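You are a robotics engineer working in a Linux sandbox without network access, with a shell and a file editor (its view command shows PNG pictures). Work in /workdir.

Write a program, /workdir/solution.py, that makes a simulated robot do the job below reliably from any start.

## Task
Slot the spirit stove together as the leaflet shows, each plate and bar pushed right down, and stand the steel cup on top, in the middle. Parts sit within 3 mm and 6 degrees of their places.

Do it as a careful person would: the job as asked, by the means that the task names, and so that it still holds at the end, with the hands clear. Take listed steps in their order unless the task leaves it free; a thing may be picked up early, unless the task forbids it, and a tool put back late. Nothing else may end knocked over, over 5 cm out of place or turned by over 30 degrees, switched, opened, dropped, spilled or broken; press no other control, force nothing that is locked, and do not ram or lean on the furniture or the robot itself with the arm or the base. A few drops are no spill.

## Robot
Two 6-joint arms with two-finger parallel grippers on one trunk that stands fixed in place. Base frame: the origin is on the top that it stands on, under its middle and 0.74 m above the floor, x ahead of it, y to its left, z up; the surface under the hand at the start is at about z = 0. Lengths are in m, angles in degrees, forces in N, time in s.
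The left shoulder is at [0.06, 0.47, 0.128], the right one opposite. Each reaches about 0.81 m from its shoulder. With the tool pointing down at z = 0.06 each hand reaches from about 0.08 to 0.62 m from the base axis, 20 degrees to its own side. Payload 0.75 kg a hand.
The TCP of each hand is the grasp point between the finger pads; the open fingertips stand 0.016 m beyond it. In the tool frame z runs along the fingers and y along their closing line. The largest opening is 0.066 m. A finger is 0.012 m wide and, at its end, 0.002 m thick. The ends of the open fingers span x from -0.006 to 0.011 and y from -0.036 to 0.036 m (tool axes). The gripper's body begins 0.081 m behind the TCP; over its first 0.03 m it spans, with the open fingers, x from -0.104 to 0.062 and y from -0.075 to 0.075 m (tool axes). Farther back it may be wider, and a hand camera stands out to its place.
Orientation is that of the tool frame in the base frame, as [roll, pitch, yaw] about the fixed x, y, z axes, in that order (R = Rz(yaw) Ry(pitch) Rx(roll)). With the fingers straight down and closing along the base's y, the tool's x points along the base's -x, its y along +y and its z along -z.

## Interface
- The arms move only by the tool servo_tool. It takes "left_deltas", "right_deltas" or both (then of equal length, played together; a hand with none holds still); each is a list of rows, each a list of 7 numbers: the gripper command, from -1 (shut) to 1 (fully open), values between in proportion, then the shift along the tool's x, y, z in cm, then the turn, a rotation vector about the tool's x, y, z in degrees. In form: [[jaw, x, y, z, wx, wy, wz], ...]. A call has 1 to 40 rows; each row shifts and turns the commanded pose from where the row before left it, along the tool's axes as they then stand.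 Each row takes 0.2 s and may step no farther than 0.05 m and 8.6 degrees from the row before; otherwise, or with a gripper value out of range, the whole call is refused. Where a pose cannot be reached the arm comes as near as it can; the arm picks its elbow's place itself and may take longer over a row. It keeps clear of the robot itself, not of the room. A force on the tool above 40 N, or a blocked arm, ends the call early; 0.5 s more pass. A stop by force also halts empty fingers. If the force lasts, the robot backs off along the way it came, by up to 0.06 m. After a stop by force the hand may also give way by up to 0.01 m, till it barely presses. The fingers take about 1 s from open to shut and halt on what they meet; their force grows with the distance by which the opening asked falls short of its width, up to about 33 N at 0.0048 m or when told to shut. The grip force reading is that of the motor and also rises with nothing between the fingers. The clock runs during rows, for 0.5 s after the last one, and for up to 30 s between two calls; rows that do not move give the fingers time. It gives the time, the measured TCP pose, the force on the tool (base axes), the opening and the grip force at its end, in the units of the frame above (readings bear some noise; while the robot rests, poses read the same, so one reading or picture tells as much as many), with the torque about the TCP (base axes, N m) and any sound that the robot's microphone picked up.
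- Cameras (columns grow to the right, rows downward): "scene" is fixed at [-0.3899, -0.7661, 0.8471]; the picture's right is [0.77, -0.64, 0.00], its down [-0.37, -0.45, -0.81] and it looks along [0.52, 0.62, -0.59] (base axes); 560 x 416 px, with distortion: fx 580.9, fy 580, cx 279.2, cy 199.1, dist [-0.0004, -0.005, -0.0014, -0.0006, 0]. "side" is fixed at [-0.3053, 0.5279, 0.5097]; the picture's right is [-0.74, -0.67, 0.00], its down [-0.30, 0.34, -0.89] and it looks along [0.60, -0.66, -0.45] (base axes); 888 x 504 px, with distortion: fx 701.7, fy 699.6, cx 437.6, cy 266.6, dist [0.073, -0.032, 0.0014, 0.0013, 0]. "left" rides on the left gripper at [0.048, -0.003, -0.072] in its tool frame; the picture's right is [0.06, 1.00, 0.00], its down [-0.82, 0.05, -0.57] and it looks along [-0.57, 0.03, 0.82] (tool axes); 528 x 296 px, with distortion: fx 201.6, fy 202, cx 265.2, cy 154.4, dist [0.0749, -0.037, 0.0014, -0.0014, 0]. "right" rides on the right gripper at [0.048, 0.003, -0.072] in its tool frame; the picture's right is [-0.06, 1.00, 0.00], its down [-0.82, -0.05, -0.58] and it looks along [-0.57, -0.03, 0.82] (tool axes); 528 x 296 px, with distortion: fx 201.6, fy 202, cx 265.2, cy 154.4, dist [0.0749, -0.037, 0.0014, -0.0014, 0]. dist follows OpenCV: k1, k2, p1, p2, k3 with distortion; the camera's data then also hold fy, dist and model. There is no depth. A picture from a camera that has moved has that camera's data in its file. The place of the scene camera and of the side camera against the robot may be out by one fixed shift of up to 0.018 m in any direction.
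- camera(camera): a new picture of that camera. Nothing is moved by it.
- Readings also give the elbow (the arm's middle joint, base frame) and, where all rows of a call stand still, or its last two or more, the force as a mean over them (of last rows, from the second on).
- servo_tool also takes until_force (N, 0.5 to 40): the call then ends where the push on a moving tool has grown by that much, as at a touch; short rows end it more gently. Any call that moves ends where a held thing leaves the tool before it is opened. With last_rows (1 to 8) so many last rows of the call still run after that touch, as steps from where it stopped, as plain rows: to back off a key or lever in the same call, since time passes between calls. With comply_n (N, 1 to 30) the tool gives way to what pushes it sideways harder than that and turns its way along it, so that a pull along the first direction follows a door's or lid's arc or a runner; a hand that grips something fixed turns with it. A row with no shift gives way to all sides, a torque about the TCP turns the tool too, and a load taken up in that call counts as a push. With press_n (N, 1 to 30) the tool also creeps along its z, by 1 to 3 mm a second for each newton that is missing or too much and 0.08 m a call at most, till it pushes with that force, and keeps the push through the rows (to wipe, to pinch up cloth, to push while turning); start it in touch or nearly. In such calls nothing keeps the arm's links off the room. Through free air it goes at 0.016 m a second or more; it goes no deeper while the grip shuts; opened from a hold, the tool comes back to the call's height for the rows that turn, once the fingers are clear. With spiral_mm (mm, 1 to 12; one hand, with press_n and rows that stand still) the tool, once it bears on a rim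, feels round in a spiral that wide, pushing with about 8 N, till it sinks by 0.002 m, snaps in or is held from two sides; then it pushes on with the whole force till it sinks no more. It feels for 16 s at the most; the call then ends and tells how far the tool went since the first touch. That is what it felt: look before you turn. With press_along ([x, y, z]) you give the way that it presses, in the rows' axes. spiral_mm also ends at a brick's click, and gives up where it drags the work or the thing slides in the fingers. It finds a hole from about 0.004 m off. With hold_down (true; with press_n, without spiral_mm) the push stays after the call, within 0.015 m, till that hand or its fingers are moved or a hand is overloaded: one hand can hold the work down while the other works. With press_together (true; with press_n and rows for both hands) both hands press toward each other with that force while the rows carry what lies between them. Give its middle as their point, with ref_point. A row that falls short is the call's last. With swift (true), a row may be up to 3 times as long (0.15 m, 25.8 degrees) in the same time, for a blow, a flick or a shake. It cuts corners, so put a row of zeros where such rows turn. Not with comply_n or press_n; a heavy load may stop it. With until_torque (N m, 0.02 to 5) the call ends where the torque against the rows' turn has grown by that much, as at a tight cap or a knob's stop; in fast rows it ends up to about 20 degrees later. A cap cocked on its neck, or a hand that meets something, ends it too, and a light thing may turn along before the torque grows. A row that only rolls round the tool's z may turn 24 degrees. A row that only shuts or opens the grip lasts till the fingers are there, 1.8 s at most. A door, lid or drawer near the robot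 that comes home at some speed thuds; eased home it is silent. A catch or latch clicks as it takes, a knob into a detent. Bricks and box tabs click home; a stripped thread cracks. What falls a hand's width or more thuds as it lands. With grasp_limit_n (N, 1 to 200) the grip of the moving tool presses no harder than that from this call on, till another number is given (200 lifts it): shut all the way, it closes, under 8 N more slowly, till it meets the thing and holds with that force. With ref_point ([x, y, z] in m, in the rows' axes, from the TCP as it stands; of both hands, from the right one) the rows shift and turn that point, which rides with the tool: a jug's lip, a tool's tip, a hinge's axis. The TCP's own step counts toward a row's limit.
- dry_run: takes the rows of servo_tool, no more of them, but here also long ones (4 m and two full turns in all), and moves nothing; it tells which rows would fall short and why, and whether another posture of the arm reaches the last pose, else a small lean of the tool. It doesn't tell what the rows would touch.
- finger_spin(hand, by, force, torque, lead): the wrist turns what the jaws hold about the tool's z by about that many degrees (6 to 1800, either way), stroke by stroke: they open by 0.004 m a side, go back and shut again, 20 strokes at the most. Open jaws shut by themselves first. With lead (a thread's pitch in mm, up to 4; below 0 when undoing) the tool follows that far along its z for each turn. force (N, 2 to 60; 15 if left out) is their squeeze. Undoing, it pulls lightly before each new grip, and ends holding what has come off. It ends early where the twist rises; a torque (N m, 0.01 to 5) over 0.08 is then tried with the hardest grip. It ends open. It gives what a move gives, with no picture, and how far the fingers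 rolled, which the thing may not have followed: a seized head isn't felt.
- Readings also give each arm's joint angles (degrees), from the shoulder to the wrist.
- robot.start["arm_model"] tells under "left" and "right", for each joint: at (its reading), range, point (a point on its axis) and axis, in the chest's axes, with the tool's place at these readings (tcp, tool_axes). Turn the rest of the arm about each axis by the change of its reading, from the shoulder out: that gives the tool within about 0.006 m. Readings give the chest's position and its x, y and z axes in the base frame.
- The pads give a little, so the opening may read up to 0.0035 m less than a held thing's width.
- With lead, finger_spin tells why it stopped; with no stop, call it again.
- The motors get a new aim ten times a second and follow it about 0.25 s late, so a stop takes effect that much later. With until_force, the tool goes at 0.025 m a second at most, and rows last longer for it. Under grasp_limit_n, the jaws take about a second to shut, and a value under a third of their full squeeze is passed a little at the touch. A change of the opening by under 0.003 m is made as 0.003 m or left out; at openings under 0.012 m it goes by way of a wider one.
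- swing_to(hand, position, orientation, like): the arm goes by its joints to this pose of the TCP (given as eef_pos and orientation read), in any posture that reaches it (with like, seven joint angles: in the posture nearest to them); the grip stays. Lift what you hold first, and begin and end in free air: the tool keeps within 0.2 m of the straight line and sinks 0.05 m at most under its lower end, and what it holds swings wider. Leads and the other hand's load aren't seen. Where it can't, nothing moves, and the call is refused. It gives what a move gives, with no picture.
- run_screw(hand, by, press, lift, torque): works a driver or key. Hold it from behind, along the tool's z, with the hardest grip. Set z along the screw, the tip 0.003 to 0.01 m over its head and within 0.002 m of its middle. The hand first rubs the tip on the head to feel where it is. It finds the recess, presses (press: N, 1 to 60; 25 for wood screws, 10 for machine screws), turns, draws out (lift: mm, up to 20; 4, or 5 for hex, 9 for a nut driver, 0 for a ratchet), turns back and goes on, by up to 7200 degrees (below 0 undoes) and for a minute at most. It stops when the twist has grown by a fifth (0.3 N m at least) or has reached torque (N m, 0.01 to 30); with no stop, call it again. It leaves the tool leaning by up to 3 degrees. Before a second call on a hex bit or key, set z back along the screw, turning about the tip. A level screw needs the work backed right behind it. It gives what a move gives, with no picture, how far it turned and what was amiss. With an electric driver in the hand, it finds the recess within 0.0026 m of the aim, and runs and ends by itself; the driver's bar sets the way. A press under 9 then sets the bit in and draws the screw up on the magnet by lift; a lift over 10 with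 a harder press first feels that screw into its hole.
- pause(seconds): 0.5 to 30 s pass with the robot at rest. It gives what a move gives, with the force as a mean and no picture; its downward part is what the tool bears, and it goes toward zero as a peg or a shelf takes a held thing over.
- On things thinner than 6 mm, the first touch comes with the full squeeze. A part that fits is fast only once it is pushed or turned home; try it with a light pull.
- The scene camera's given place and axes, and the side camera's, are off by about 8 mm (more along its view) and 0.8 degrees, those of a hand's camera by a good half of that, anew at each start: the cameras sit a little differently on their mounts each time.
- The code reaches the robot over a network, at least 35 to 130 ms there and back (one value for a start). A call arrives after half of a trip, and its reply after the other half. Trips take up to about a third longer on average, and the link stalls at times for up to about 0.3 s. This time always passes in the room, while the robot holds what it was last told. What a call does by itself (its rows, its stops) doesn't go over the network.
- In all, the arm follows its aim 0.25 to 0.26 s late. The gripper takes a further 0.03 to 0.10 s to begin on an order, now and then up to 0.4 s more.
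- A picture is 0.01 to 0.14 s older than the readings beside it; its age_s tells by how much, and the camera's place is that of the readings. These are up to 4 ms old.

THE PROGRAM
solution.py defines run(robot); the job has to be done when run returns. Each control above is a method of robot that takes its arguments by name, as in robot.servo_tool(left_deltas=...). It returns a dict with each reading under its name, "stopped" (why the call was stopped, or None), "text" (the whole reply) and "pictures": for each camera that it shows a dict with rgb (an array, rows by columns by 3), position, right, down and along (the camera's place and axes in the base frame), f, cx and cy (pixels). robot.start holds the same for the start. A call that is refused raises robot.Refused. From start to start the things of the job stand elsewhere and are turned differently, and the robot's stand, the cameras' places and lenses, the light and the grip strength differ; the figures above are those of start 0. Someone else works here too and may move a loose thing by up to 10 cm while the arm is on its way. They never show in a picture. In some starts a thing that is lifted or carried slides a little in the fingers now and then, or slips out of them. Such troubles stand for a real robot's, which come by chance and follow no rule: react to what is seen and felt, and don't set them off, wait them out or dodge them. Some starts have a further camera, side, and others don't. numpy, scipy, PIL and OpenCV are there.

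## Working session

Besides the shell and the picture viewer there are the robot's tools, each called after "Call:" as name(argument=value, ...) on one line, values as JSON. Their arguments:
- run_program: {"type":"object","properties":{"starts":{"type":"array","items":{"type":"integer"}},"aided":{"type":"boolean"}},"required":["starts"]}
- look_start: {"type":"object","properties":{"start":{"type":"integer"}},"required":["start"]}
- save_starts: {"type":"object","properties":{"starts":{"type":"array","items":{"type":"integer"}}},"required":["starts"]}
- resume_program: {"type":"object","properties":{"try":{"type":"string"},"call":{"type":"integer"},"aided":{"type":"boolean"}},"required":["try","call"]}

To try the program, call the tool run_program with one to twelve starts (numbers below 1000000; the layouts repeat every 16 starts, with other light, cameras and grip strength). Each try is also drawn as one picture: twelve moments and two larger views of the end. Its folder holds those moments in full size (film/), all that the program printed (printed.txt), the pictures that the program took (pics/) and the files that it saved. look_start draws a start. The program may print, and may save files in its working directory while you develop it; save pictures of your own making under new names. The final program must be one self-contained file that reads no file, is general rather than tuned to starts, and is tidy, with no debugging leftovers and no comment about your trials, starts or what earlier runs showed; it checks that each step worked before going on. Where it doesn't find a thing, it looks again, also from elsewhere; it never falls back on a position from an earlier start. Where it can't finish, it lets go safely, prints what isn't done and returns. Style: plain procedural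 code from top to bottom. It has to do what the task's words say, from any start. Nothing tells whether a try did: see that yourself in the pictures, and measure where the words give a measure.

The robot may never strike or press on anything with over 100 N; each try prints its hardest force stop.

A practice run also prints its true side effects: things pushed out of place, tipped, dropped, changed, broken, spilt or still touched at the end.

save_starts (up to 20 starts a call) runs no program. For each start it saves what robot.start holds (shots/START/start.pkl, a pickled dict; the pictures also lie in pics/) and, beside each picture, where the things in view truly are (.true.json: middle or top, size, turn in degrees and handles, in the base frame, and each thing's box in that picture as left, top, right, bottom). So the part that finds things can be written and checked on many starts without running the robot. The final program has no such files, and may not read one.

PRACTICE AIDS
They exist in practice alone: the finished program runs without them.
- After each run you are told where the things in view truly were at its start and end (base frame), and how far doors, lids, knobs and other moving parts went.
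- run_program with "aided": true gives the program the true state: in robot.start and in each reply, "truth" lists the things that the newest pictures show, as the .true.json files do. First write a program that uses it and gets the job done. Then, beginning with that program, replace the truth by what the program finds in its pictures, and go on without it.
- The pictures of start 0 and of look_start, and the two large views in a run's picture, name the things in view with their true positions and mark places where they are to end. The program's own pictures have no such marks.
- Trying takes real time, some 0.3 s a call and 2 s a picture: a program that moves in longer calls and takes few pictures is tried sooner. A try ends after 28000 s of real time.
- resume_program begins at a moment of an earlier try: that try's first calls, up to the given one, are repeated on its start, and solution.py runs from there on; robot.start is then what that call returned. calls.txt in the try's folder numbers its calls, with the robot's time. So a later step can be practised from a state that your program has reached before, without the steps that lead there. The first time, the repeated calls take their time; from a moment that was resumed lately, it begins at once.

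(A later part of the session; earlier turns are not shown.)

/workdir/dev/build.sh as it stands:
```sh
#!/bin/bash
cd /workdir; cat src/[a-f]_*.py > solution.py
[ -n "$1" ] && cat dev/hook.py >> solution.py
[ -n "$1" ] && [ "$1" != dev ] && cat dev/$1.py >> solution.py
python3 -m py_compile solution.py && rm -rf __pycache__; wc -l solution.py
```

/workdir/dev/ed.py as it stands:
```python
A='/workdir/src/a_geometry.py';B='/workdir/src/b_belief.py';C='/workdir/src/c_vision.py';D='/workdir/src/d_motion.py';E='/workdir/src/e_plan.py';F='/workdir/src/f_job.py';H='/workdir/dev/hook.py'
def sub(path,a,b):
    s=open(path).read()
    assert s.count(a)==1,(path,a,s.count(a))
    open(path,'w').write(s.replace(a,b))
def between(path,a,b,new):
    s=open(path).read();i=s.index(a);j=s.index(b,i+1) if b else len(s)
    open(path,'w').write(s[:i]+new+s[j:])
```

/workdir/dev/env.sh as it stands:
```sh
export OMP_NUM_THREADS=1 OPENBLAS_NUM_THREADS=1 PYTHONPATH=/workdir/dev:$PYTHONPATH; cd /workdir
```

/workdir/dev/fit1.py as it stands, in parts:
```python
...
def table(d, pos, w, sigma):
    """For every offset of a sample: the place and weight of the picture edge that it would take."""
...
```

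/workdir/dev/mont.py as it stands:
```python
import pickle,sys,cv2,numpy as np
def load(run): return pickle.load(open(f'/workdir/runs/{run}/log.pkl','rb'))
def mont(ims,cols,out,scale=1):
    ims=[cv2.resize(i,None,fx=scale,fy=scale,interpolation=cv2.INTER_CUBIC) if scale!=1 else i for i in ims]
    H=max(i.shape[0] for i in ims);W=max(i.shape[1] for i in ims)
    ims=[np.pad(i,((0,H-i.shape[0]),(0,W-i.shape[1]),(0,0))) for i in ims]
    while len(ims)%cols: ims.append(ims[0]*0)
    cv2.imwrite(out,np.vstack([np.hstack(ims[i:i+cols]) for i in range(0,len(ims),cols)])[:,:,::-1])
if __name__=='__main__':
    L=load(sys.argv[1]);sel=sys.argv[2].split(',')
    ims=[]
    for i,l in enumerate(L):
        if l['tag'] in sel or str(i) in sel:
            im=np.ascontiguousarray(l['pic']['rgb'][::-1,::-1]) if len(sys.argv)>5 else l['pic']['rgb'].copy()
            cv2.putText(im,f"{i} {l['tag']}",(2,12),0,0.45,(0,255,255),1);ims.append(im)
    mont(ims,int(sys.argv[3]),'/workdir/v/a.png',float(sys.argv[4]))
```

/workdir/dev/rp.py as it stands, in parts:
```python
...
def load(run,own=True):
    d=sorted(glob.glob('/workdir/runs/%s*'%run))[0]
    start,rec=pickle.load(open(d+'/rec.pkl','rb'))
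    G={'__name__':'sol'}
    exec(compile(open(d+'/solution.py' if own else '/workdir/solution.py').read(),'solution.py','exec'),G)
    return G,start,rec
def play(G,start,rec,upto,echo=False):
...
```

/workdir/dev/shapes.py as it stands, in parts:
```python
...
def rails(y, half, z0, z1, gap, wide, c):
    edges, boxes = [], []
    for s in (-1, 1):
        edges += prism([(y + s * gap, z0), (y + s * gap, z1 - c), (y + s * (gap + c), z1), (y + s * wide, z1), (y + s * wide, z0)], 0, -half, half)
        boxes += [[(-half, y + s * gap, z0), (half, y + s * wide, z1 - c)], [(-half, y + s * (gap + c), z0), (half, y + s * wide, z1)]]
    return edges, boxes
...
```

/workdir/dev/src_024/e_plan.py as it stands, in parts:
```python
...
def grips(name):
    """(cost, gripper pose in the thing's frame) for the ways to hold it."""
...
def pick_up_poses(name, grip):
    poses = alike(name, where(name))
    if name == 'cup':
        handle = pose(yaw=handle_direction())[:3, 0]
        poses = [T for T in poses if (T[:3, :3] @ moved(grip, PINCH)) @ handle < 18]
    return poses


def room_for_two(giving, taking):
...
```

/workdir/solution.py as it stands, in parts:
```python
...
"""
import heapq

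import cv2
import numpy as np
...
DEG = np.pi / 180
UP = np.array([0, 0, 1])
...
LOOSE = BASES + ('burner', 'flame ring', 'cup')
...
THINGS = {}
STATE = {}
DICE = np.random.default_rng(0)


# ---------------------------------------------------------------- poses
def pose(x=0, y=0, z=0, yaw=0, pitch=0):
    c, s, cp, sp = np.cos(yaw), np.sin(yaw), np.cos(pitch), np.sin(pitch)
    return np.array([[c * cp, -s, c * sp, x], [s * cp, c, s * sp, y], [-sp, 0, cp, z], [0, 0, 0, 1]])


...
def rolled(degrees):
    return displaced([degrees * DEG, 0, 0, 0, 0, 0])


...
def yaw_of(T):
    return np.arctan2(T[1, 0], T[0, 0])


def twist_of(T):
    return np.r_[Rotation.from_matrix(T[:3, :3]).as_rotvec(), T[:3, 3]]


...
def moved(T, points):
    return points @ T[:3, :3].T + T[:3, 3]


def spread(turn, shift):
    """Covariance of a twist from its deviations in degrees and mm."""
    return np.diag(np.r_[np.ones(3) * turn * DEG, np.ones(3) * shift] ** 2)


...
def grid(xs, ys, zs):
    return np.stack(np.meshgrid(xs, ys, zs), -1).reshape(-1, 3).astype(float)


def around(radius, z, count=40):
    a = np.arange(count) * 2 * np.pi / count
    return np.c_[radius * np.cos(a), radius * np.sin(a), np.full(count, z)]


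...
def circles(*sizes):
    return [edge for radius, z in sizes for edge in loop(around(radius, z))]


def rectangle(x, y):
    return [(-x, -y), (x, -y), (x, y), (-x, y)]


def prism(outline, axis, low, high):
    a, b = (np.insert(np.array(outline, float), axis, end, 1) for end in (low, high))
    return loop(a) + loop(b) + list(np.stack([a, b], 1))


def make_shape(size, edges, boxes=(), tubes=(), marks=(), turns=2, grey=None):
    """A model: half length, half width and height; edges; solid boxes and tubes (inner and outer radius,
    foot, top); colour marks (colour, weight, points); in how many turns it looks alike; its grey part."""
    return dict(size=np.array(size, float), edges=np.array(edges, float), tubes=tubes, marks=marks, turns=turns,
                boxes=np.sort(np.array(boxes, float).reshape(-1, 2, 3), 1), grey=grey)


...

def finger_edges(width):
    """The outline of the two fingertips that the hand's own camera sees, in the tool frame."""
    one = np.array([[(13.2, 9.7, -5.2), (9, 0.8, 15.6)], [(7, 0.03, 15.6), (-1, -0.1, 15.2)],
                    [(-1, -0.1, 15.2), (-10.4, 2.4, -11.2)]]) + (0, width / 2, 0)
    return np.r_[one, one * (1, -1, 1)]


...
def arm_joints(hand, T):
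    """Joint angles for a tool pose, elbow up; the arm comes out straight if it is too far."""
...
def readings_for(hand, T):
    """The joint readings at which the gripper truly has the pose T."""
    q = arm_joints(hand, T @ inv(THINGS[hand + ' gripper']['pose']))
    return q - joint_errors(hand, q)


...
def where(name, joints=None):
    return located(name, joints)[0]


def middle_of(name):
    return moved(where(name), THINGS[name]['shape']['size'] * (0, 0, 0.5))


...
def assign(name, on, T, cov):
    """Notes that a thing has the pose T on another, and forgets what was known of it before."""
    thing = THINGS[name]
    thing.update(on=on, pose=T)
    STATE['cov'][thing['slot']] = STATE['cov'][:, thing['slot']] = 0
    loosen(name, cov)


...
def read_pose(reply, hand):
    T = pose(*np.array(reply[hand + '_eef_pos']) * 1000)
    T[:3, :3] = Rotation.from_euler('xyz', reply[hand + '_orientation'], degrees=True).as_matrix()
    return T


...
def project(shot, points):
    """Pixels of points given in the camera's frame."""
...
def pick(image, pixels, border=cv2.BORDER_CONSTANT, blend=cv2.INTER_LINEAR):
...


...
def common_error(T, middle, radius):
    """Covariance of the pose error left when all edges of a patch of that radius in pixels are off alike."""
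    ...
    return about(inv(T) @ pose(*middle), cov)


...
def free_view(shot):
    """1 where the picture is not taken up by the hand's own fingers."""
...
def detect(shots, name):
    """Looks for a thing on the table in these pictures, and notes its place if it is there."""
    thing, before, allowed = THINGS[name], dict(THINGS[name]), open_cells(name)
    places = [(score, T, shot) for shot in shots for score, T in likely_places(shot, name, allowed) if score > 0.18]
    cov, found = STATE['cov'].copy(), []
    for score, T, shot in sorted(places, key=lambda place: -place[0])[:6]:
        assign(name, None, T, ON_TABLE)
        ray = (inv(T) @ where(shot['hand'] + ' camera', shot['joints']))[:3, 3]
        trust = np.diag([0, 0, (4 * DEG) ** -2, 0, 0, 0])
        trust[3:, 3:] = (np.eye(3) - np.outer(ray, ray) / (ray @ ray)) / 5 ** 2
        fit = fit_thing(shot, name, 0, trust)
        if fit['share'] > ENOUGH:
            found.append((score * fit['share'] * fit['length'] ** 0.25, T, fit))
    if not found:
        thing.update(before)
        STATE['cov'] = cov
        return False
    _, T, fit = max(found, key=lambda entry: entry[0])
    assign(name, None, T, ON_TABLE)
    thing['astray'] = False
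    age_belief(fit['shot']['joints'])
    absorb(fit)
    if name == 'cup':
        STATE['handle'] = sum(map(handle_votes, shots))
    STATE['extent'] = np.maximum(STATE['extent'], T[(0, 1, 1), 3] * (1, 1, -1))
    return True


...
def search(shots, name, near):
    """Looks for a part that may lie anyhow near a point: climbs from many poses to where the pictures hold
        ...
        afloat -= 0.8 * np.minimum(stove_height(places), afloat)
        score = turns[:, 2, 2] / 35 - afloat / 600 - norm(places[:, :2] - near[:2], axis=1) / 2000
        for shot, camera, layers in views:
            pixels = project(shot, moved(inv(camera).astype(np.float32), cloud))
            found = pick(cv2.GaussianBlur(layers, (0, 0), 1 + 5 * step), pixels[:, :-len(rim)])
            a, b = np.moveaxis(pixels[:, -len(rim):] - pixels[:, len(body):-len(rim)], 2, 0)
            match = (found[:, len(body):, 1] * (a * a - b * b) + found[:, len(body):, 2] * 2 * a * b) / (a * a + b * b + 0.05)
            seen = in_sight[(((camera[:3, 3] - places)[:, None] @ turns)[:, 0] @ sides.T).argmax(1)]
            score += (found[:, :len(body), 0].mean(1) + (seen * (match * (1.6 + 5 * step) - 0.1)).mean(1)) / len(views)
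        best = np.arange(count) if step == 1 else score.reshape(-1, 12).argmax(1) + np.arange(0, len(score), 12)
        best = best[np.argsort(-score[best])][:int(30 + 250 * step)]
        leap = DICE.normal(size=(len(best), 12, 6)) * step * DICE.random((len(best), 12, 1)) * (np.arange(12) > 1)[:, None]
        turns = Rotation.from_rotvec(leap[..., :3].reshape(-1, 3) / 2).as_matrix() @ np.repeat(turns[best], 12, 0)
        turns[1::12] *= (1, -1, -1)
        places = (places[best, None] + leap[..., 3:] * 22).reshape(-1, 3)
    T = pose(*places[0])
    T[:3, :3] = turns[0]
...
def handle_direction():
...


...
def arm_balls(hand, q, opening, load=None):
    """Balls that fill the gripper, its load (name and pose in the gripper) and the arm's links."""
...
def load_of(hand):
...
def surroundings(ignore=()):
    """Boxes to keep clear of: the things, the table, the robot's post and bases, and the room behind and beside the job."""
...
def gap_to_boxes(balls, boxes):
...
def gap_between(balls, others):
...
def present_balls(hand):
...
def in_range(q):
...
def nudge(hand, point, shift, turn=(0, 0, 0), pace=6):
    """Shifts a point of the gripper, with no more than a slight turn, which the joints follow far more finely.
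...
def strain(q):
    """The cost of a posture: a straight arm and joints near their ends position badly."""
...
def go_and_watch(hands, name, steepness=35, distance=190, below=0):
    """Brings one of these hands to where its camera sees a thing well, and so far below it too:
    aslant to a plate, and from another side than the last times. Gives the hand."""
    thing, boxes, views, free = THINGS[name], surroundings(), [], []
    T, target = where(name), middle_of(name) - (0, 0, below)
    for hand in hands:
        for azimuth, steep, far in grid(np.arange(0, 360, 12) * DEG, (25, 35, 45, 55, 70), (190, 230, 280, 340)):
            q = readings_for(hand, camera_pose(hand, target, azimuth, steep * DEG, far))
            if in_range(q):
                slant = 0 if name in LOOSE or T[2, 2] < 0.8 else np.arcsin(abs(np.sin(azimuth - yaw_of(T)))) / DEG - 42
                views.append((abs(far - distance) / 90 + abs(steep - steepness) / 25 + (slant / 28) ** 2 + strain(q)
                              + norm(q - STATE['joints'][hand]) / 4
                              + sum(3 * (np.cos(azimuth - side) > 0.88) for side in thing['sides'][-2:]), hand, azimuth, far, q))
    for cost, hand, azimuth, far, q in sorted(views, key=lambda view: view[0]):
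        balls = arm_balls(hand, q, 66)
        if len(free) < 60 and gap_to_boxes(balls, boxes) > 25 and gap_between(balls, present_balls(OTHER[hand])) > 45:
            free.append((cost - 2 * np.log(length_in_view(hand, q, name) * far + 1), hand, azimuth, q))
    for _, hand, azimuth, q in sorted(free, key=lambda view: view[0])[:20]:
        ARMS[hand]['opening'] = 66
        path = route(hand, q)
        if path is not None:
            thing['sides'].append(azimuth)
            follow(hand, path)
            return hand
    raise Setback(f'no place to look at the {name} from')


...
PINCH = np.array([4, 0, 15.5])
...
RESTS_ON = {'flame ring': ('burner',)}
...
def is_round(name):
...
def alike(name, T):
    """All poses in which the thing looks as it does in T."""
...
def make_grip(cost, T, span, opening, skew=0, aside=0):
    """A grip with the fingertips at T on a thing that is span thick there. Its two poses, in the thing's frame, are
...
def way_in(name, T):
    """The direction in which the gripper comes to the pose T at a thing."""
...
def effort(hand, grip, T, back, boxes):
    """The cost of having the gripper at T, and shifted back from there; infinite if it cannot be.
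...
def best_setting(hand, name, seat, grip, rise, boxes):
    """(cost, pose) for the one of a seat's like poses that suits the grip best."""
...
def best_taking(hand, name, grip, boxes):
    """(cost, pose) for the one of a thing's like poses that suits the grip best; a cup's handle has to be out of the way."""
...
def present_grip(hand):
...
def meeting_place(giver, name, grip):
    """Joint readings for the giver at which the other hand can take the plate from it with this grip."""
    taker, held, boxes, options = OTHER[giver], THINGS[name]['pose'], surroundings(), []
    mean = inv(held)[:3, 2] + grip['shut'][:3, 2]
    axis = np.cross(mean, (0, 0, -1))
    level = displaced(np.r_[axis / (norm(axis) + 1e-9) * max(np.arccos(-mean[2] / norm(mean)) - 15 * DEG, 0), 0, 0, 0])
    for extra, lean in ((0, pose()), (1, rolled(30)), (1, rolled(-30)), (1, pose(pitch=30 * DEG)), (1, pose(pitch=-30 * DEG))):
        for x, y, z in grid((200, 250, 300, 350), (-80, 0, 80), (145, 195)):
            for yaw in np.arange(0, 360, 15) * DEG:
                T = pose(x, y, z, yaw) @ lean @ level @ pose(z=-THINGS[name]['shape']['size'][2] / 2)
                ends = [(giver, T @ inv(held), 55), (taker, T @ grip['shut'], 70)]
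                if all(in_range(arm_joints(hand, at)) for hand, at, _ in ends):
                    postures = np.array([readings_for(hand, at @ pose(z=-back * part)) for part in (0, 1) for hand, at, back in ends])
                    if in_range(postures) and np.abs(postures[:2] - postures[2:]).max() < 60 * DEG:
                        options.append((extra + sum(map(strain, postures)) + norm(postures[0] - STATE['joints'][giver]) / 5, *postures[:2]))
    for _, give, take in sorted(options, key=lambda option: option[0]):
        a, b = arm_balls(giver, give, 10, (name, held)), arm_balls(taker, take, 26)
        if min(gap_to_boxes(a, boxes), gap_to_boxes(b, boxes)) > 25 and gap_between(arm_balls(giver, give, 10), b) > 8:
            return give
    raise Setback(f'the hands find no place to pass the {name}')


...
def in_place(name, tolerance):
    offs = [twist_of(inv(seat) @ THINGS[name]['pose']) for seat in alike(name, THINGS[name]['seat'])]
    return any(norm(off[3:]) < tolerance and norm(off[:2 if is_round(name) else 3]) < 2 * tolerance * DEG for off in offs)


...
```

```bash
cd /workdir; for f in src/[a-f]_*.py; do awk -v f=$f 'length>120{print f":"NR": "$0}' $f; done
```

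```text
src/a_geometry.py:133:             boxes += [[(s * 71, -81.5, 4), (s * (71 - inset), 81.5, z)], [(-71, s * 81.5, 4), (71, s * (81.5 - inset), z)]]
src/a_geometry.py:144:     return make_shape((55, 70, 21), edges + prism(rectangle(54.8, 69.8), 2, 0, 12), boxes + [[(-55, -70, 0), (55, 70, 12)]])
src/a_geometry.py:184:         'burner': make_shape((28, 28, 38), circles((28, 0), (28, 27.8), (26, 30), (21, 30), (21, 37), (19.8, 38), (14, 38)),
src/a_geometry.py:186:                              marks=[('gold', 1, np.r_[around(22, 30, 10), around(10, 30, 4)]), ('gold', -1, around(42, 20, 12))]),
src/a_geometry.py:193:                           marks=[('grey', 1, np.r_[around(28, 70, 16), around(12, 70, 4)]), ('grey', -1, around(38, 70, 16))]),
src/b_belief.py:180:         assign(hand + ' camera', hand + ' gripper', inv(read_pose(start, hand)) @ camera, spread(0.45, np.array([3, 3, 6])))
src/c_vision.py:137:                 bias=common_error(T, points.mean(0), norm(pixels.std(0))), share=w.sum() * 0.42 ** 2 * 12 / length.sum())
src/c_vision.py:146:         tips = project(shot, moved(inv(THINGS[shot['hand'] + ' camera']['pose']), finger_edges(shot['widths'][shot['hand']])))
src/c_vision.py:151:             cv2.fillPoly(free, [np.array([heel, corner, knee, knee + out, foot + out, foot]).round().astype(np.int32)], 0)
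src/c_vision.py:158:     shot = dict(shots[0], image=np.mean([shot['image'] for shot in shots], axis=0), free=free_view(dict(shots[0], widths=None)))
src/c_vision.py:273:         marks += [(colour, weight, moved(THINGS[part]['pose'], points)) for colour, weight, points in THINGS[part]['shape']['marks']]
src/c_vision.py:284:                 sums[colour] += layers[colour, round(z)][i:i + rows, j:j + columns] * np.float32(weight / len(points) / full[colour])
src/c_vision.py:344:         return cv2.dilate(cv2.fillConvexPoly(area, cv2.convexHull(points), 1) if len(points) else area, np.ones((5, 5))) > 0
src/c_vision.py:414:             match = (found[:, len(body):, 1] * (a * a - b * b) + found[:, len(body):, 2] * 2 * a * b) / (a * a + b * b + 0.05)
src/c_vision.py:419:         leap = DICE.normal(size=(len(best), 12, 6)) * step * DICE.random((len(best), 12, 1)) * (np.arange(12) > 1)[:, None]
src/c_vision.py:436:         left, bar, right = (pick(grey, project(shot, moved(at, grid(range(37, 53, 3), y, 62)))[None]) for y in (-7, 0, 7))
src/d_motion.py:31:     """Boxes to keep clear of: the things, the table, the robot's post and bases, and the room behind and beside the job."""
src/d_motion.py:32:     boxes = [(pose(z=-100), (2000, 2000, 100)), (pose(x=-12), (52, 52, 110)), (pose(x=15, pitch=-17 * DEG), (25, 25, 600))]
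src/d_motion.py:146:     """Takes a point of the gripper to where it is in the goal pose, finely unless it is tilted by more than slant degrees."""
src/d_motion.py:224:     if not load_of(other) and (path is None or gap_between(arm_balls(hand, goal, 66, load_of(hand)), present_balls(other)) < 60):
src/d_motion.py:283:                               + sum(3 * (np.cos(azimuth - side) > 0.88) for side in thing['sides'][-2:]), hand, azimuth, far, q))
src/e_plan.py:9:            'long bar': [(x, 13, 26) for x in (14, 26, 38, 48, 66)], 'short bar': [(x, 13, 26) for x in (14, 26, 38, 57)]}
src/e_plan.py:27:     return dict(cost=cost, span=span, opening=opening, skew=skew, shut=shut, open=pose(x=aside) @ shut @ pivot @ rolled(skew) @ inv(pivot))
src/e_plan.py:43:     return [make_grip(abs(x) / 50 + (tilt / 25) ** 2, pose(x + max(tilt - 35, 0) / 4, y, z + abs(tilt) / 15, pitch=(180 - tilt) * DEG),
src/e_plan.py:48:     """More ways, for a thing that has fallen: steeper ones, a plate's faces from any edge, or across a narrow part of it."""
src/e_plan.py:58:             grips += [make_grip(3 + abs(tilt) / 45 + (skew / 16) ** 2, pose(x, 0, z, pitch=(facing + tilt) * DEG), 3, 20 + abs(skew) / 3, skew)
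src/e_plan.py:64:             grips += [make_grip(32 / play + x / 50 + (tilt / 10) ** 2, T, span, span + play, aside=s * tab) for play in ((4,) if tab else (6, 14))]
src/e_plan.py:79:     gap = min(gap_to_boxes(arm_balls(hand, q, grip[width]), boxes) for q, width in ((low, 'opening'), (low, 'span'), (near, 'opening')))
src/e_plan.py:86:     return min(((effort(hand, grip, T @ grip['shut'], rise * UP, boxes), T) for T in alike(name, seat)), key=lambda entry: entry[0])
src/e_plan.py:90:     """(cost, pose) for the one of a thing's like poses that suits the grip best; a cup's handle has to be out of the way."""
src/e_plan.py:93:         poses = [T for T in poses if (T[:3, :3] @ moved(grip['open'], PINCH)) @ pose(yaw=handle_direction())[:3, 0] < 18]
src/e_plan.py:94:     return min(((effort(hand, grip, T @ grip['open'], -rise * way_in(name, T @ grip['open']), boxes), T) for T in poses), key=lambda entry: entry[0])
src/e_plan.py:122:         queue = sorted((grip['cost'] / 2 + best_taking(hand, name, grip, boxes)[0], i, [(hand, grip)]) for i, (hand, grip) in enumerate(ways))
src/e_plan.py:124:         usual += [dict(grip, shut=pose(yaw=np.pi) @ grip['shut'], open=pose(yaw=np.pi) @ grip['open']) for grip in usual]
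src/e_plan.py:148:     for extra, lean in ((0, pose()), (1, rolled(30)), (1, rolled(-30)), (1, pose(pitch=30 * DEG)), (1, pose(pitch=-30 * DEG))):
src/e_plan.py:154:                     postures = np.array([readings_for(hand, at @ pose(z=-back * part)) for part in (0, 1) for hand, at, back in ends])
src/e_plan.py:156:                         options.append((extra + sum(map(strain, postures)) + norm(postures[0] - STATE['joints'][giver]) / 5, *postures[:2]))
src/f_job.py:126:     """Shuts the jaws on a thing, which they bring into their middle plane. If they catch the rack's rails, it grips higher."""
src/f_job.py:241:         nudge(hand, foot, np.r_[(miss + arm['lag'])[:2] * -back, -step], twist_of(seat @ inv(where(name)))[:3] * back / 2, 4)
src/f_job.py:265:     cost, seat = best_setting(hand, name, where(base) @ place, present_grip(hand), entry + 35, surroundings(RESTS_ON.get(name, ())))
src/f_job.py:293:     return any(norm(off[3:]) < tolerance and norm(off[:2 if is_round(name) else 3]) < 2 * tolerance * DEG for off in offs)
src/f_job.py:328:         if len(shots) > 1 and search(shots, name, near) > 0.16 and len(shots) > 3 and norm(middle_of(name) - before) < 12:
src/f_job.py:360:     """Looks for a thing round its last place, as it should stand and then as it may lie, and last over the whole table."""
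```

```bash
cd /workdir; . dev/env.sh; cp -r src dev/src_028pre; python3 - <<'E'
import sys; sys.path.insert(0,'dev')
from ed import *
sub(A,"""            boxes += [[(s * 71, -81.5, 4), (s * (71 - inset), 81.5, z)], [(-71, s * 81.5, 4), (71, s * (81.5 - inset), z)]]
""","""            boxes += [[(s * 71, -81.5, 4), (s * (71 - inset), 81.5, z)],
                      [(-71, s * 81.5, 4), (71, s * (81.5 - inset), z)]]
""")
sub(A,"""    return make_shape((55, 70, 21), edges + prism(rectangle(54.8, 69.8), 2, 0, 12), boxes + [[(-55, -70, 0), (55, 70, 12)]])
""","""    edges += prism(rectangle(54.8, 69.8), 2, 0, 12)
    return make_shape((55, 70, 21), edges, boxes + [[(-55, -70, 0), (55, 70, 12)]])
""")
between(A,"""        'burner': make_shape((28, 28, 38)""","""def finger_edges""","""        'burner': make_shape(
            (28, 28, 38), circles((28, 0), (28, 27.8), (26, 30), (21, 30), (21, 37), (19.8, 38), (14, 38)),
            tubes=[(0, 28, 0, 27.8), (0, 21, 30, 37), (0, 26, 27.8, 30), (0, 19.8, 37, 38)], turns=24,
            marks=[('gold', 1, np.r_[around(22, 30, 10), around(10, 30, 4)]), ('gold', -1, around(42, 20, 12))]),
        'flame ring': make_shape(
            (25.5, 25.5, 16), circles((25.5, 0), (25.5, 16), (22, 16), (22, 0)),
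            tubes=[(22, 25.5, 0, 16)], turns=24,
            marks=[('grey', 1.5, around(23.7, 16, 24)), ('grey', -0.8, around(15, 16, 10)),
                   ('grey', -0.8, around(33, 16, 16))]),
        'cup': make_shape(
            (32, 32, 70), circles((31, 1), (30.5, 70), (30.5, 3)),
            tubes=[(30.5, 32, 3, 70), (0, 31, 1, 3)], turns=24,
            marks=[('grey', 1, np.r_[around(28, 70, 16), around(12, 70, 4)]), ('grey', -1, around(38, 70, 16))]),
    }


""")
sub(B,"""        assign(hand + ' camera', hand + ' gripper', inv(read_pose(start, hand)) @ camera, spread(0.45, np.array([3, 3, 6])))
""","""        mount = inv(read_pose(start, hand)) @ camera
        assign(hand + ' camera', hand + ' gripper', mount, spread(0.45, np.array([3, 3, 6])))
""")
sub(C,"""                bias=common_error(T, points.mean(0), norm(pixels.std(0))), share=w.sum() * 0.42 ** 2 * 12 / length.sum())
""","""                bias=common_error(T, points.mean(0), norm(pixels.std(0))),
                share=w.sum() * 0.42 ** 2 * 12 / length.sum())
""")
sub(C,"""        tips = project(shot, moved(inv(THINGS[shot['hand'] + ' camera']['pose']), finger_edges(shot['widths'][shot['hand']])))
""","""        mount = THINGS[shot['hand'] + ' camera']['pose']
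        tips = project(shot, moved(inv(mount), finger_edges(shot['widths'][shot['hand']])))
""")
sub(C,"""            cv2.fillPoly(free, [np.array([heel, corner, knee, knee + out, foot + out, foot]).round().astype(np.int32)], 0)
""","""            outline = np.array([heel, corner, knee, knee + out, foot + out, foot])
            cv2.fillPoly(free, [outline.round().astype(np.int32)], 0)
""")
sub(C,"""    shot = dict(shots[0], image=np.mean([shot['image'] for shot in shots], axis=0), free=free_view(dict(shots[0], widths=None)))
""","""    mean = np.mean([shot['image'] for shot in shots], axis=0)
    shot = dict(shots[0], image=mean, free=free_view(dict(shots[0], widths=None)))
""")
sub(C,"""        marks += [(colour, weight, moved(THINGS[part]['pose'], points)) for colour, weight, points in THINGS[part]['shape']['marks']]
""","""        marks += [(colour, weight, moved(THINGS[part]['pose'], points))
                  for colour, weight, points in THINGS[part]['shape']['marks']]
""")
sub(C,"""                sums[colour] += layers[colour, round(z)][i:i + rows, j:j + columns] * np.float32(weight / len(points) / full[colour])
""","""                layer = layers[colour, round(z)][i:i + rows, j:j + columns]
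                sums[colour] += layer * np.float32(weight / len(points) / full[colour])
""")
sub(C,"""        return cv2.dilate(cv2.fillConvexPoly(area, cv2.convexHull(points), 1) if len(points) else area, np.ones((5, 5))) > 0
""","""        if len(points):
            cv2.fillConvexPoly(area, cv2.convexHull(points), 1)
        return cv2.dilate(area, np.ones((5, 5))) > 0
""")
sub(C,"""            match = (found[:, len(body):, 1] * (a * a - b * b) + found[:, len(body):, 2] * 2 * a * b) / (a * a + b * b + 0.05)
""","""            hue, edges = found[:, :len(body), 0], found[:, len(body):, 1:]
            match = (edges[..., 0] * (a * a - b * b) + edges[..., 1] * 2 * a * b) / (a * a + b * b + 0.05)
""")
sub(C,"score += (found[:, :len(body), 0].mean(1) + (seen","score += (hue.mean(1) + (seen")
sub(C,"""        leap = DICE.normal(size=(len(best), 12, 6)) * step * DICE.random((len(best), 12, 1)) * (np.arange(12) > 1)[:, None]
""","""        leap = DICE.normal(size=(len(best), 12, 6)) * step * DICE.random((len(best), 12, 1))
        leap[:, :2] = 0
""")
sub(C,"""        left, bar, right = (pick(grey, project(shot, moved(at, grid(range(37, 53, 3), y, 62)))[None]) for y in (-7, 0, 7))
""","""        lines = np.array([grid(range(37, 53, 3), y, 62) for y in (-7, 0, 7)])
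        left, bar, right = pick(grey, project(shot, moved(at, lines)))
""")
sub(D,'''    """Boxes to keep clear of: the things, the table, the robot's post and bases, and the room behind and beside the job."""
    boxes = [(pose(z=-100), (2000, 2000, 100)), (pose(x=-12), (52, 52, 110)), (pose(x=15, pitch=-17 * DEG), (25, 25, 600))]
''','''    """Boxes to keep clear of: the table, the robot's post and bases, the things, and the room round the job."""
    boxes = [(pose(z=-100), (2000, 2000, 100)), (pose(x=-12), (52, 52, 110)),
             (pose(x=15, pitch=-17 * DEG), (25, 25, 600))]
''')
sub(D,'''"""Takes a point of the gripper to where it is in the goal pose, finely unless it is tilted by more than slant degrees."""''',
 '''"""Takes a point of the gripper to where it is in the goal pose; finely, unless the tilt is off by over slant."""''')
sub(D,"""    if not load_of(other) and (path is None or gap_between(arm_balls(hand, goal, 66, load_of(hand)), present_balls(other)) < 60):
""","""    crowded = path is None or gap_between(arm_balls(hand, goal, 66, load_of(hand)), present_balls(other)) < 60
    if crowded and not load_of(other):
""")
between(D,"""                slant = 0 if name in LOOSE""","""    for cost, hand, azimuth, far, q in sorted""","""                slant = 0 if name in LOOSE or T[2, 2] < 0.8 else np.arcsin(abs(np.sin(azimuth - yaw_of(T)))) / DEG - 42
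                again = sum(np.cos(azimuth - side) > 0.88 for side in thing['sides'][-2:])
                cost = (abs(far - distance) / 90 + abs(steep - steepness) / 25 + (slant / 28) ** 2 + strain(q)
                        + norm(q - STATE['joints'][hand]) / 4 + 3 * again)
                views.append((cost, hand, azimuth, far, q))
""")
sub(E,""" 'short bar': [(x, 13, 26) for x in (14, 26, 38, 57)]}""","""
           'short bar': [(x, 13, 26) for x in (14, 26, 38, 57)]}""")
sub(E,"""    return dict(cost=cost, span=span, opening=opening, skew=skew, shut=shut, open=pose(x=aside) @ shut @ pivot @ rolled(skew) @ inv(pivot))
""","""    before = pose(x=aside) @ shut @ pivot @ rolled(skew) @ inv(pivot)
    return dict(cost=cost, span=span, opening=opening, skew=skew, shut=shut, open=before)
""")
sub(E,"""    return [make_grip(abs(x) / 50 + (tilt / 25) ** 2, pose(x + max(tilt - 35, 0) / 4, y, z + abs(tilt) / 15, pitch=(180 - tilt) * DEG),
                      span, opening) for x, y, z in spots for tilt in tilts]
""","""    return [make_grip(abs(x) / 50 + (tilt / 25) ** 2,
                      pose(x + max(tilt - 35, 0) / 4, y, z + abs(tilt) / 15, pitch=(180 - tilt) * DEG), span, opening)
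            for x, y, z in spots for tilt in tilts]
""")
sub(E,'''"""More ways, for a thing that has fallen: steeper ones, a plate's faces from any edge, or across a narrow part of it."""''',
 '''"""More ways, for a thing that has fallen: steeper ones, a plate's faces from any edge, or across a narrow part."""''')
sub(E,"""            grips += [make_grip(3 + abs(tilt) / 45 + (skew / 16) ** 2, pose(x, 0, z, pitch=(facing + tilt) * DEG), 3, 20 + abs(skew) / 3, skew)
                      for tilt, skew, _ in grid(range(-50, 51, 25), range(-36, 37, 18), 0)]
""","""            for tilt, skew, _ in grid(range(-50, 51, 25), range(-36, 37, 18), 0):
                T = pose(x, 0, z, pitch=(facing + tilt) * DEG)
                grips.append(make_grip(3 + abs(tilt) / 45 + (skew / 16) ** 2, T, 3, 20 + abs(skew) / 3, skew))
""")
sub(E,"""            grips += [make_grip(32 / play + x / 50 + (tilt / 10) ** 2, T, span, span + play, aside=s * tab) for play in ((4,) if tab else (6, 14))]
""","""            for play in (4,) if tab else (6, 14):
                grips.append(make_grip(32 / play + x / 50 + (tilt / 10) ** 2, T, span, span + play, aside=s * tab))
""")
sub(E,"""    gap = min(gap_to_boxes(arm_balls(hand, q, grip[width]), boxes) for q, width in ((low, 'opening'), (low, 'span'), (near, 'opening')))
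""","""    gap = min(gap_to_boxes(arm_balls(hand, q, grip[width]), boxes)
              for q, width in ((low, 'opening'), (low, 'span'), (near, 'opening')))
""")
sub(E,"""    return min(((effort(hand, grip, T @ grip['shut'], rise * UP, boxes), T) for T in alike(name, seat)), key=lambda entry: entry[0])
""","""    options = [(effort(hand, grip, T @ grip['shut'], rise * UP, boxes), T) for T in alike(name, seat)]
    return min(options, key=first)
""")
sub(E,'''"""(cost, pose) for the one of a thing's like poses that suits the grip best; a cup's handle has to be out of the way."""''',
 '''"""(cost, pose) for the one of a thing's like poses that suits the grip best and keeps it off a cup's handle."""''')
sub(E,"""        poses = [T for T in poses if (T[:3, :3] @ moved(grip['open'], PINCH)) @ pose(yaw=handle_direction())[:3, 0] < 18]
    return min(((effort(hand, grip, T @ grip['open'], -rise * way_in(name, T @ grip['open']), boxes), T) for T in poses), key=lambda entry: entry[0])
""","""        handle = pose(yaw=handle_direction())[:3, 0]
        poses = [T for T in poses if (T[:3, :3] @ moved(grip['open'], PINCH)) @ handle < 18]
    options = [(effort(hand, grip, T @ grip['open'], -rise * way_in(name, T @ grip['open']), boxes), T) for T in poses]
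    return min(options, key=first)
""")
sub(E,"""        queue = sorted((grip['cost'] / 2 + best_taking(hand, name, grip, boxes)[0], i, [(hand, grip)]) for i, (hand, grip) in enumerate(ways))
""","""        queue = sorted((grip['cost'] / 2 + best_taking(hand, name, grip, boxes)[0], i, [(hand, grip)])
                       for i, (hand, grip) in enumerate(ways))
""")
sub(E,"""        usual += [dict(grip, shut=pose(yaw=np.pi) @ grip['shut'], open=pose(yaw=np.pi) @ grip['open']) for grip in usual]
""","""        half_turn = pose(yaw=np.pi)
        usual += [dict(grip, shut=half_turn @ grip['shut'], open=half_turn @ grip['open']) for grip in usual]
""")
between(E,"""    for extra, lean in ((0, pose())""","""    for _, give, take in sorted""","""    upright = level @ pose(z=-THINGS[name]['shape']['size'][2] / 2)
    for i, lean in enumerate((pose(), rolled(30), rolled(-30), pose(pitch=30 * DEG), pose(pitch=-30 * DEG))):
        for x, y, z in grid((200, 250, 300, 350), (-80, 0, 80), (145, 195)):
            for yaw in np.arange(0, 360, 15) * DEG:
                T = pose(x, y, z, yaw) @ lean @ upright
                ends = [(giver, T @ inv(held), 55), (taker, T @ grip['shut'], 70)]
                if not all(in_range(arm_joints(hand, at)) for hand, at, _ in ends):
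                    continue
                postures = np.array([readings_for(hand, at @ pose(z=-back * part))
                                     for part in (0, 1) for hand, at, back in ends])
                if in_range(postures) and np.abs(postures[:2] - postures[2:]).max() < 60 * DEG:
                    cost = (i > 0) + sum(map(strain, postures)) + norm(postures[0] - STATE['joints'][giver]) / 5
                    options.append((cost, *postures[:2]))
""")
sub(F,'''"""Shuts the jaws on a thing, which they bring into their middle plane. If they catch the rack's rails, it grips higher."""''',
 '''"""Shuts the jaws on a thing, which they bring into their middle plane; higher up if they catch the rack's rails."""''')
sub(F,"""        nudge(hand, foot, np.r_[(miss + arm['lag'])[:2] * -back, -step], twist_of(seat @ inv(where(name)))[:3] * back / 2, 4)
""","""        turn = twist_of(seat @ inv(where(name)))[:3]
        nudge(hand, foot, np.r_[(miss + arm['lag'])[:2] * -back, -step], turn * back / 2, 4)
""")
sub(F,"""    cost, seat = best_setting(hand, name, where(base) @ place, present_grip(hand), entry + 35, surroundings(RESTS_ON.get(name, ())))
""","""    boxes = surroundings(RESTS_ON.get(name, ()))
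    cost, seat = best_setting(hand, name, where(base) @ place, present_grip(hand), entry + 35, boxes)
""")
sub(F,"""    offs = [twist_of(inv(seat) @ THINGS[name]['pose']) for seat in alike(name, THINGS[name]['seat'])]
    return any(norm(off[3:]) < tolerance and norm(off[:2 if is_round(name) else 3]) < 2 * tolerance * DEG for off in offs)
""",'''    """Whether a part is within so many mm, and twice as many degrees, of its seat."""
    offs = [twist_of(inv(seat) @ THINGS[name]['pose']) for seat in alike(name, THINGS[name]['seat'])]
    axes = 2 if is_round(name) else 3
    return any(norm(off[3:]) < tolerance and norm(off[:axes]) < 2 * tolerance * DEG for off in offs)
''')
sub(F,"""        if len(shots) > 1 and search(shots, name, near) > 0.16 and len(shots) > 3 and norm(middle_of(name) - before) < 12:
""","""        score = search(shots, name, near) if len(shots) > 1 else 0
        if len(shots) > 3 and score > 0.16 and norm(middle_of(name) - before) < 12:
""")
sub(F,'''"""Looks for a thing round its last place, as it should stand and then as it may lie, and last over the whole table."""''',
 '''"""Looks for a thing round its last place, as it should stand and as it may lie, then over the whole table."""''')
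# one sort key
import re
for p in (C,D,E,F):
    s=open(p).read()
    s=re.sub(r'key=lambda (\w+): \1\[0\]\)','key=first)',s)
    s=s.replace("sorted(places, key=lambda place: -place[0])","sorted(places, key=first, reverse=True)")
    open(p,'w').write(s)
sub(A,"""import heapq
""","""import heapq
from operator import itemgetter
""")
sub(A,"""DICE = np.random.default_rng(0)
""","""DICE = np.random.default_rng(0)
RATING = itemgetter(0)
""")
for p in (C,D,E,F):
    s=open(p).read().replace('key=first','key=RATING');open(p,'w').write(s)
E
dev/build.sh; awk 'length>120{print NR": "$0}' solution.py; cat dev/rp.py | head -50
```

```text
1852 solution.py
# helper: replay a run with the CURRENT src up to call N (stops by End); gives G (globals)
import sys,os,pickle,glob,numpy as np,cv2,io,contextlib
sys.path.insert(0,'/workdir/dev')
from mont import mont
class End(BaseException): pass
def load(run,own=True):
    d=sorted(glob.glob('/workdir/runs/%s*'%run))[0]
    start,rec=pickle.load(open(d+'/rec.pkl','rb'))
    G={'__name__':'sol'}
    exec(compile(open(d+'/solution.py' if own else '/workdir/solution.py').read(),'solution.py','exec'),G)
    return G,start,rec
def play(G,start,rec,upto,echo=False):
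    class R:
        def __init__(s): s.start=start;s.i=0;s.Refused=KeyError
        def __getattr__(s,n):
            def f(**k):
                if s.i>=len(rec) or s.i>=upto: raise End()
                m,kk,o=rec[s.i];s.i+=1
                if m!=n: sys.stderr.write('DIVERGED %d %s %s\n'%(s.i,m,n));raise End()
                return o
            return f
    G['_CUR'].update(echo=True)
    G['SHOTS']=[];ms=G['make_shot']
    def make_shot(*a):
        s=ms(*a);s['call']=len(G['_REC']);G['SHOTS'].append(s);return s
    G['make_shot']=make_shot
    with contextlib.redirect_stdout(sys.stdout if echo else io.StringIO()):
        try: G['run'](R())
        except End: pass
    return G
```

```bash
cd /workdir; . dev/env.sh; dev/build.sh dev; cat > dev/same.py <<'E'
# replays a run with the current build and compares the commands
import sys;sys.path.insert(0,'/workdir/dev')
from rp import *
G,start,rec=load(sys.argv[1],own=False)
play(G,start,rec,10000)
worst=0
for i,((n,k,o),(m,kk,oo)) in enumerate(zip(G['_REC'],rec)):
    for key in k:
        if key.endswith('deltas'):
            a,b=np.array(k[key]),np.array(kk.get(key,[]))
            d=np.abs(a-b).max() if a.shape==b.shape else 99
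            if d>1e-3 and worst<=1e-3: print('first difference at',i,d)
            worst=max(worst,d)
print(sys.argv[1],len(G['_REC']),'of',len(rec),'worst',worst)
E
grep -c SETBACK runs/026*/log.txt; grep -n "RATING" src/*.py | head -20
```

```text
1935 solution.py
runs/026_start32/log.txt:0
runs/026_start33/log.txt:0
runs/026_start34/log.txt:0
runs/026_start35/log.txt:0
runs/026_start36/log.txt:0
runs/026_start37/log.txt:0
runs/026_start38/log.txt:0
runs/026_start39/log.txt:1
src/a_geometry.py:26:RATING = itemgetter(0)
src/c_vision.py:321:    for score, T, shot in sorted(places, key=RATING, reverse=True)[:6]:
src/c_vision.py:333:    _, T, fit = max(found, key=RATING)
src/d_motion.py:287:    for cost, hand, azimuth, far, q in sorted(views, key=RATING):
src/d_motion.py:291:    for _, hand, azimuth, q in sorted(free, key=RATING)[:20]:
src/e_plan.py:93:    return min(options, key=RATING)
src/e_plan.py:103:    return min(options, key=RATING)
src/e_plan.py:145:            best = min(best, (total, chain), key=RATING)
src/e_plan.py:172:    for _, give, take in sorted(options, key=RATING):
src/e_plan.py:185:    for _, spot in sorted(spots, key=RATING):
src/f_job.py:361:    note_astray(name, max(finds, key=RATING)[1])
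```

```bash
cd /workdir; . dev/env.sh; (time python3 dev/same.py 026_start32) 2>&1 | tail -6 & (python3 dev/same.py 026_start37) 2>&1 | tail -4; wait
```

```text
026_start37 574 of 574 worst 0
026_start32 580 of 580 worst 0

real	2m11.276s
user	2m9.065s
sys	0m0.840s
```

```bash
cd /workdir; dev/build.sh dev
```

```text
1935 solution.py
```

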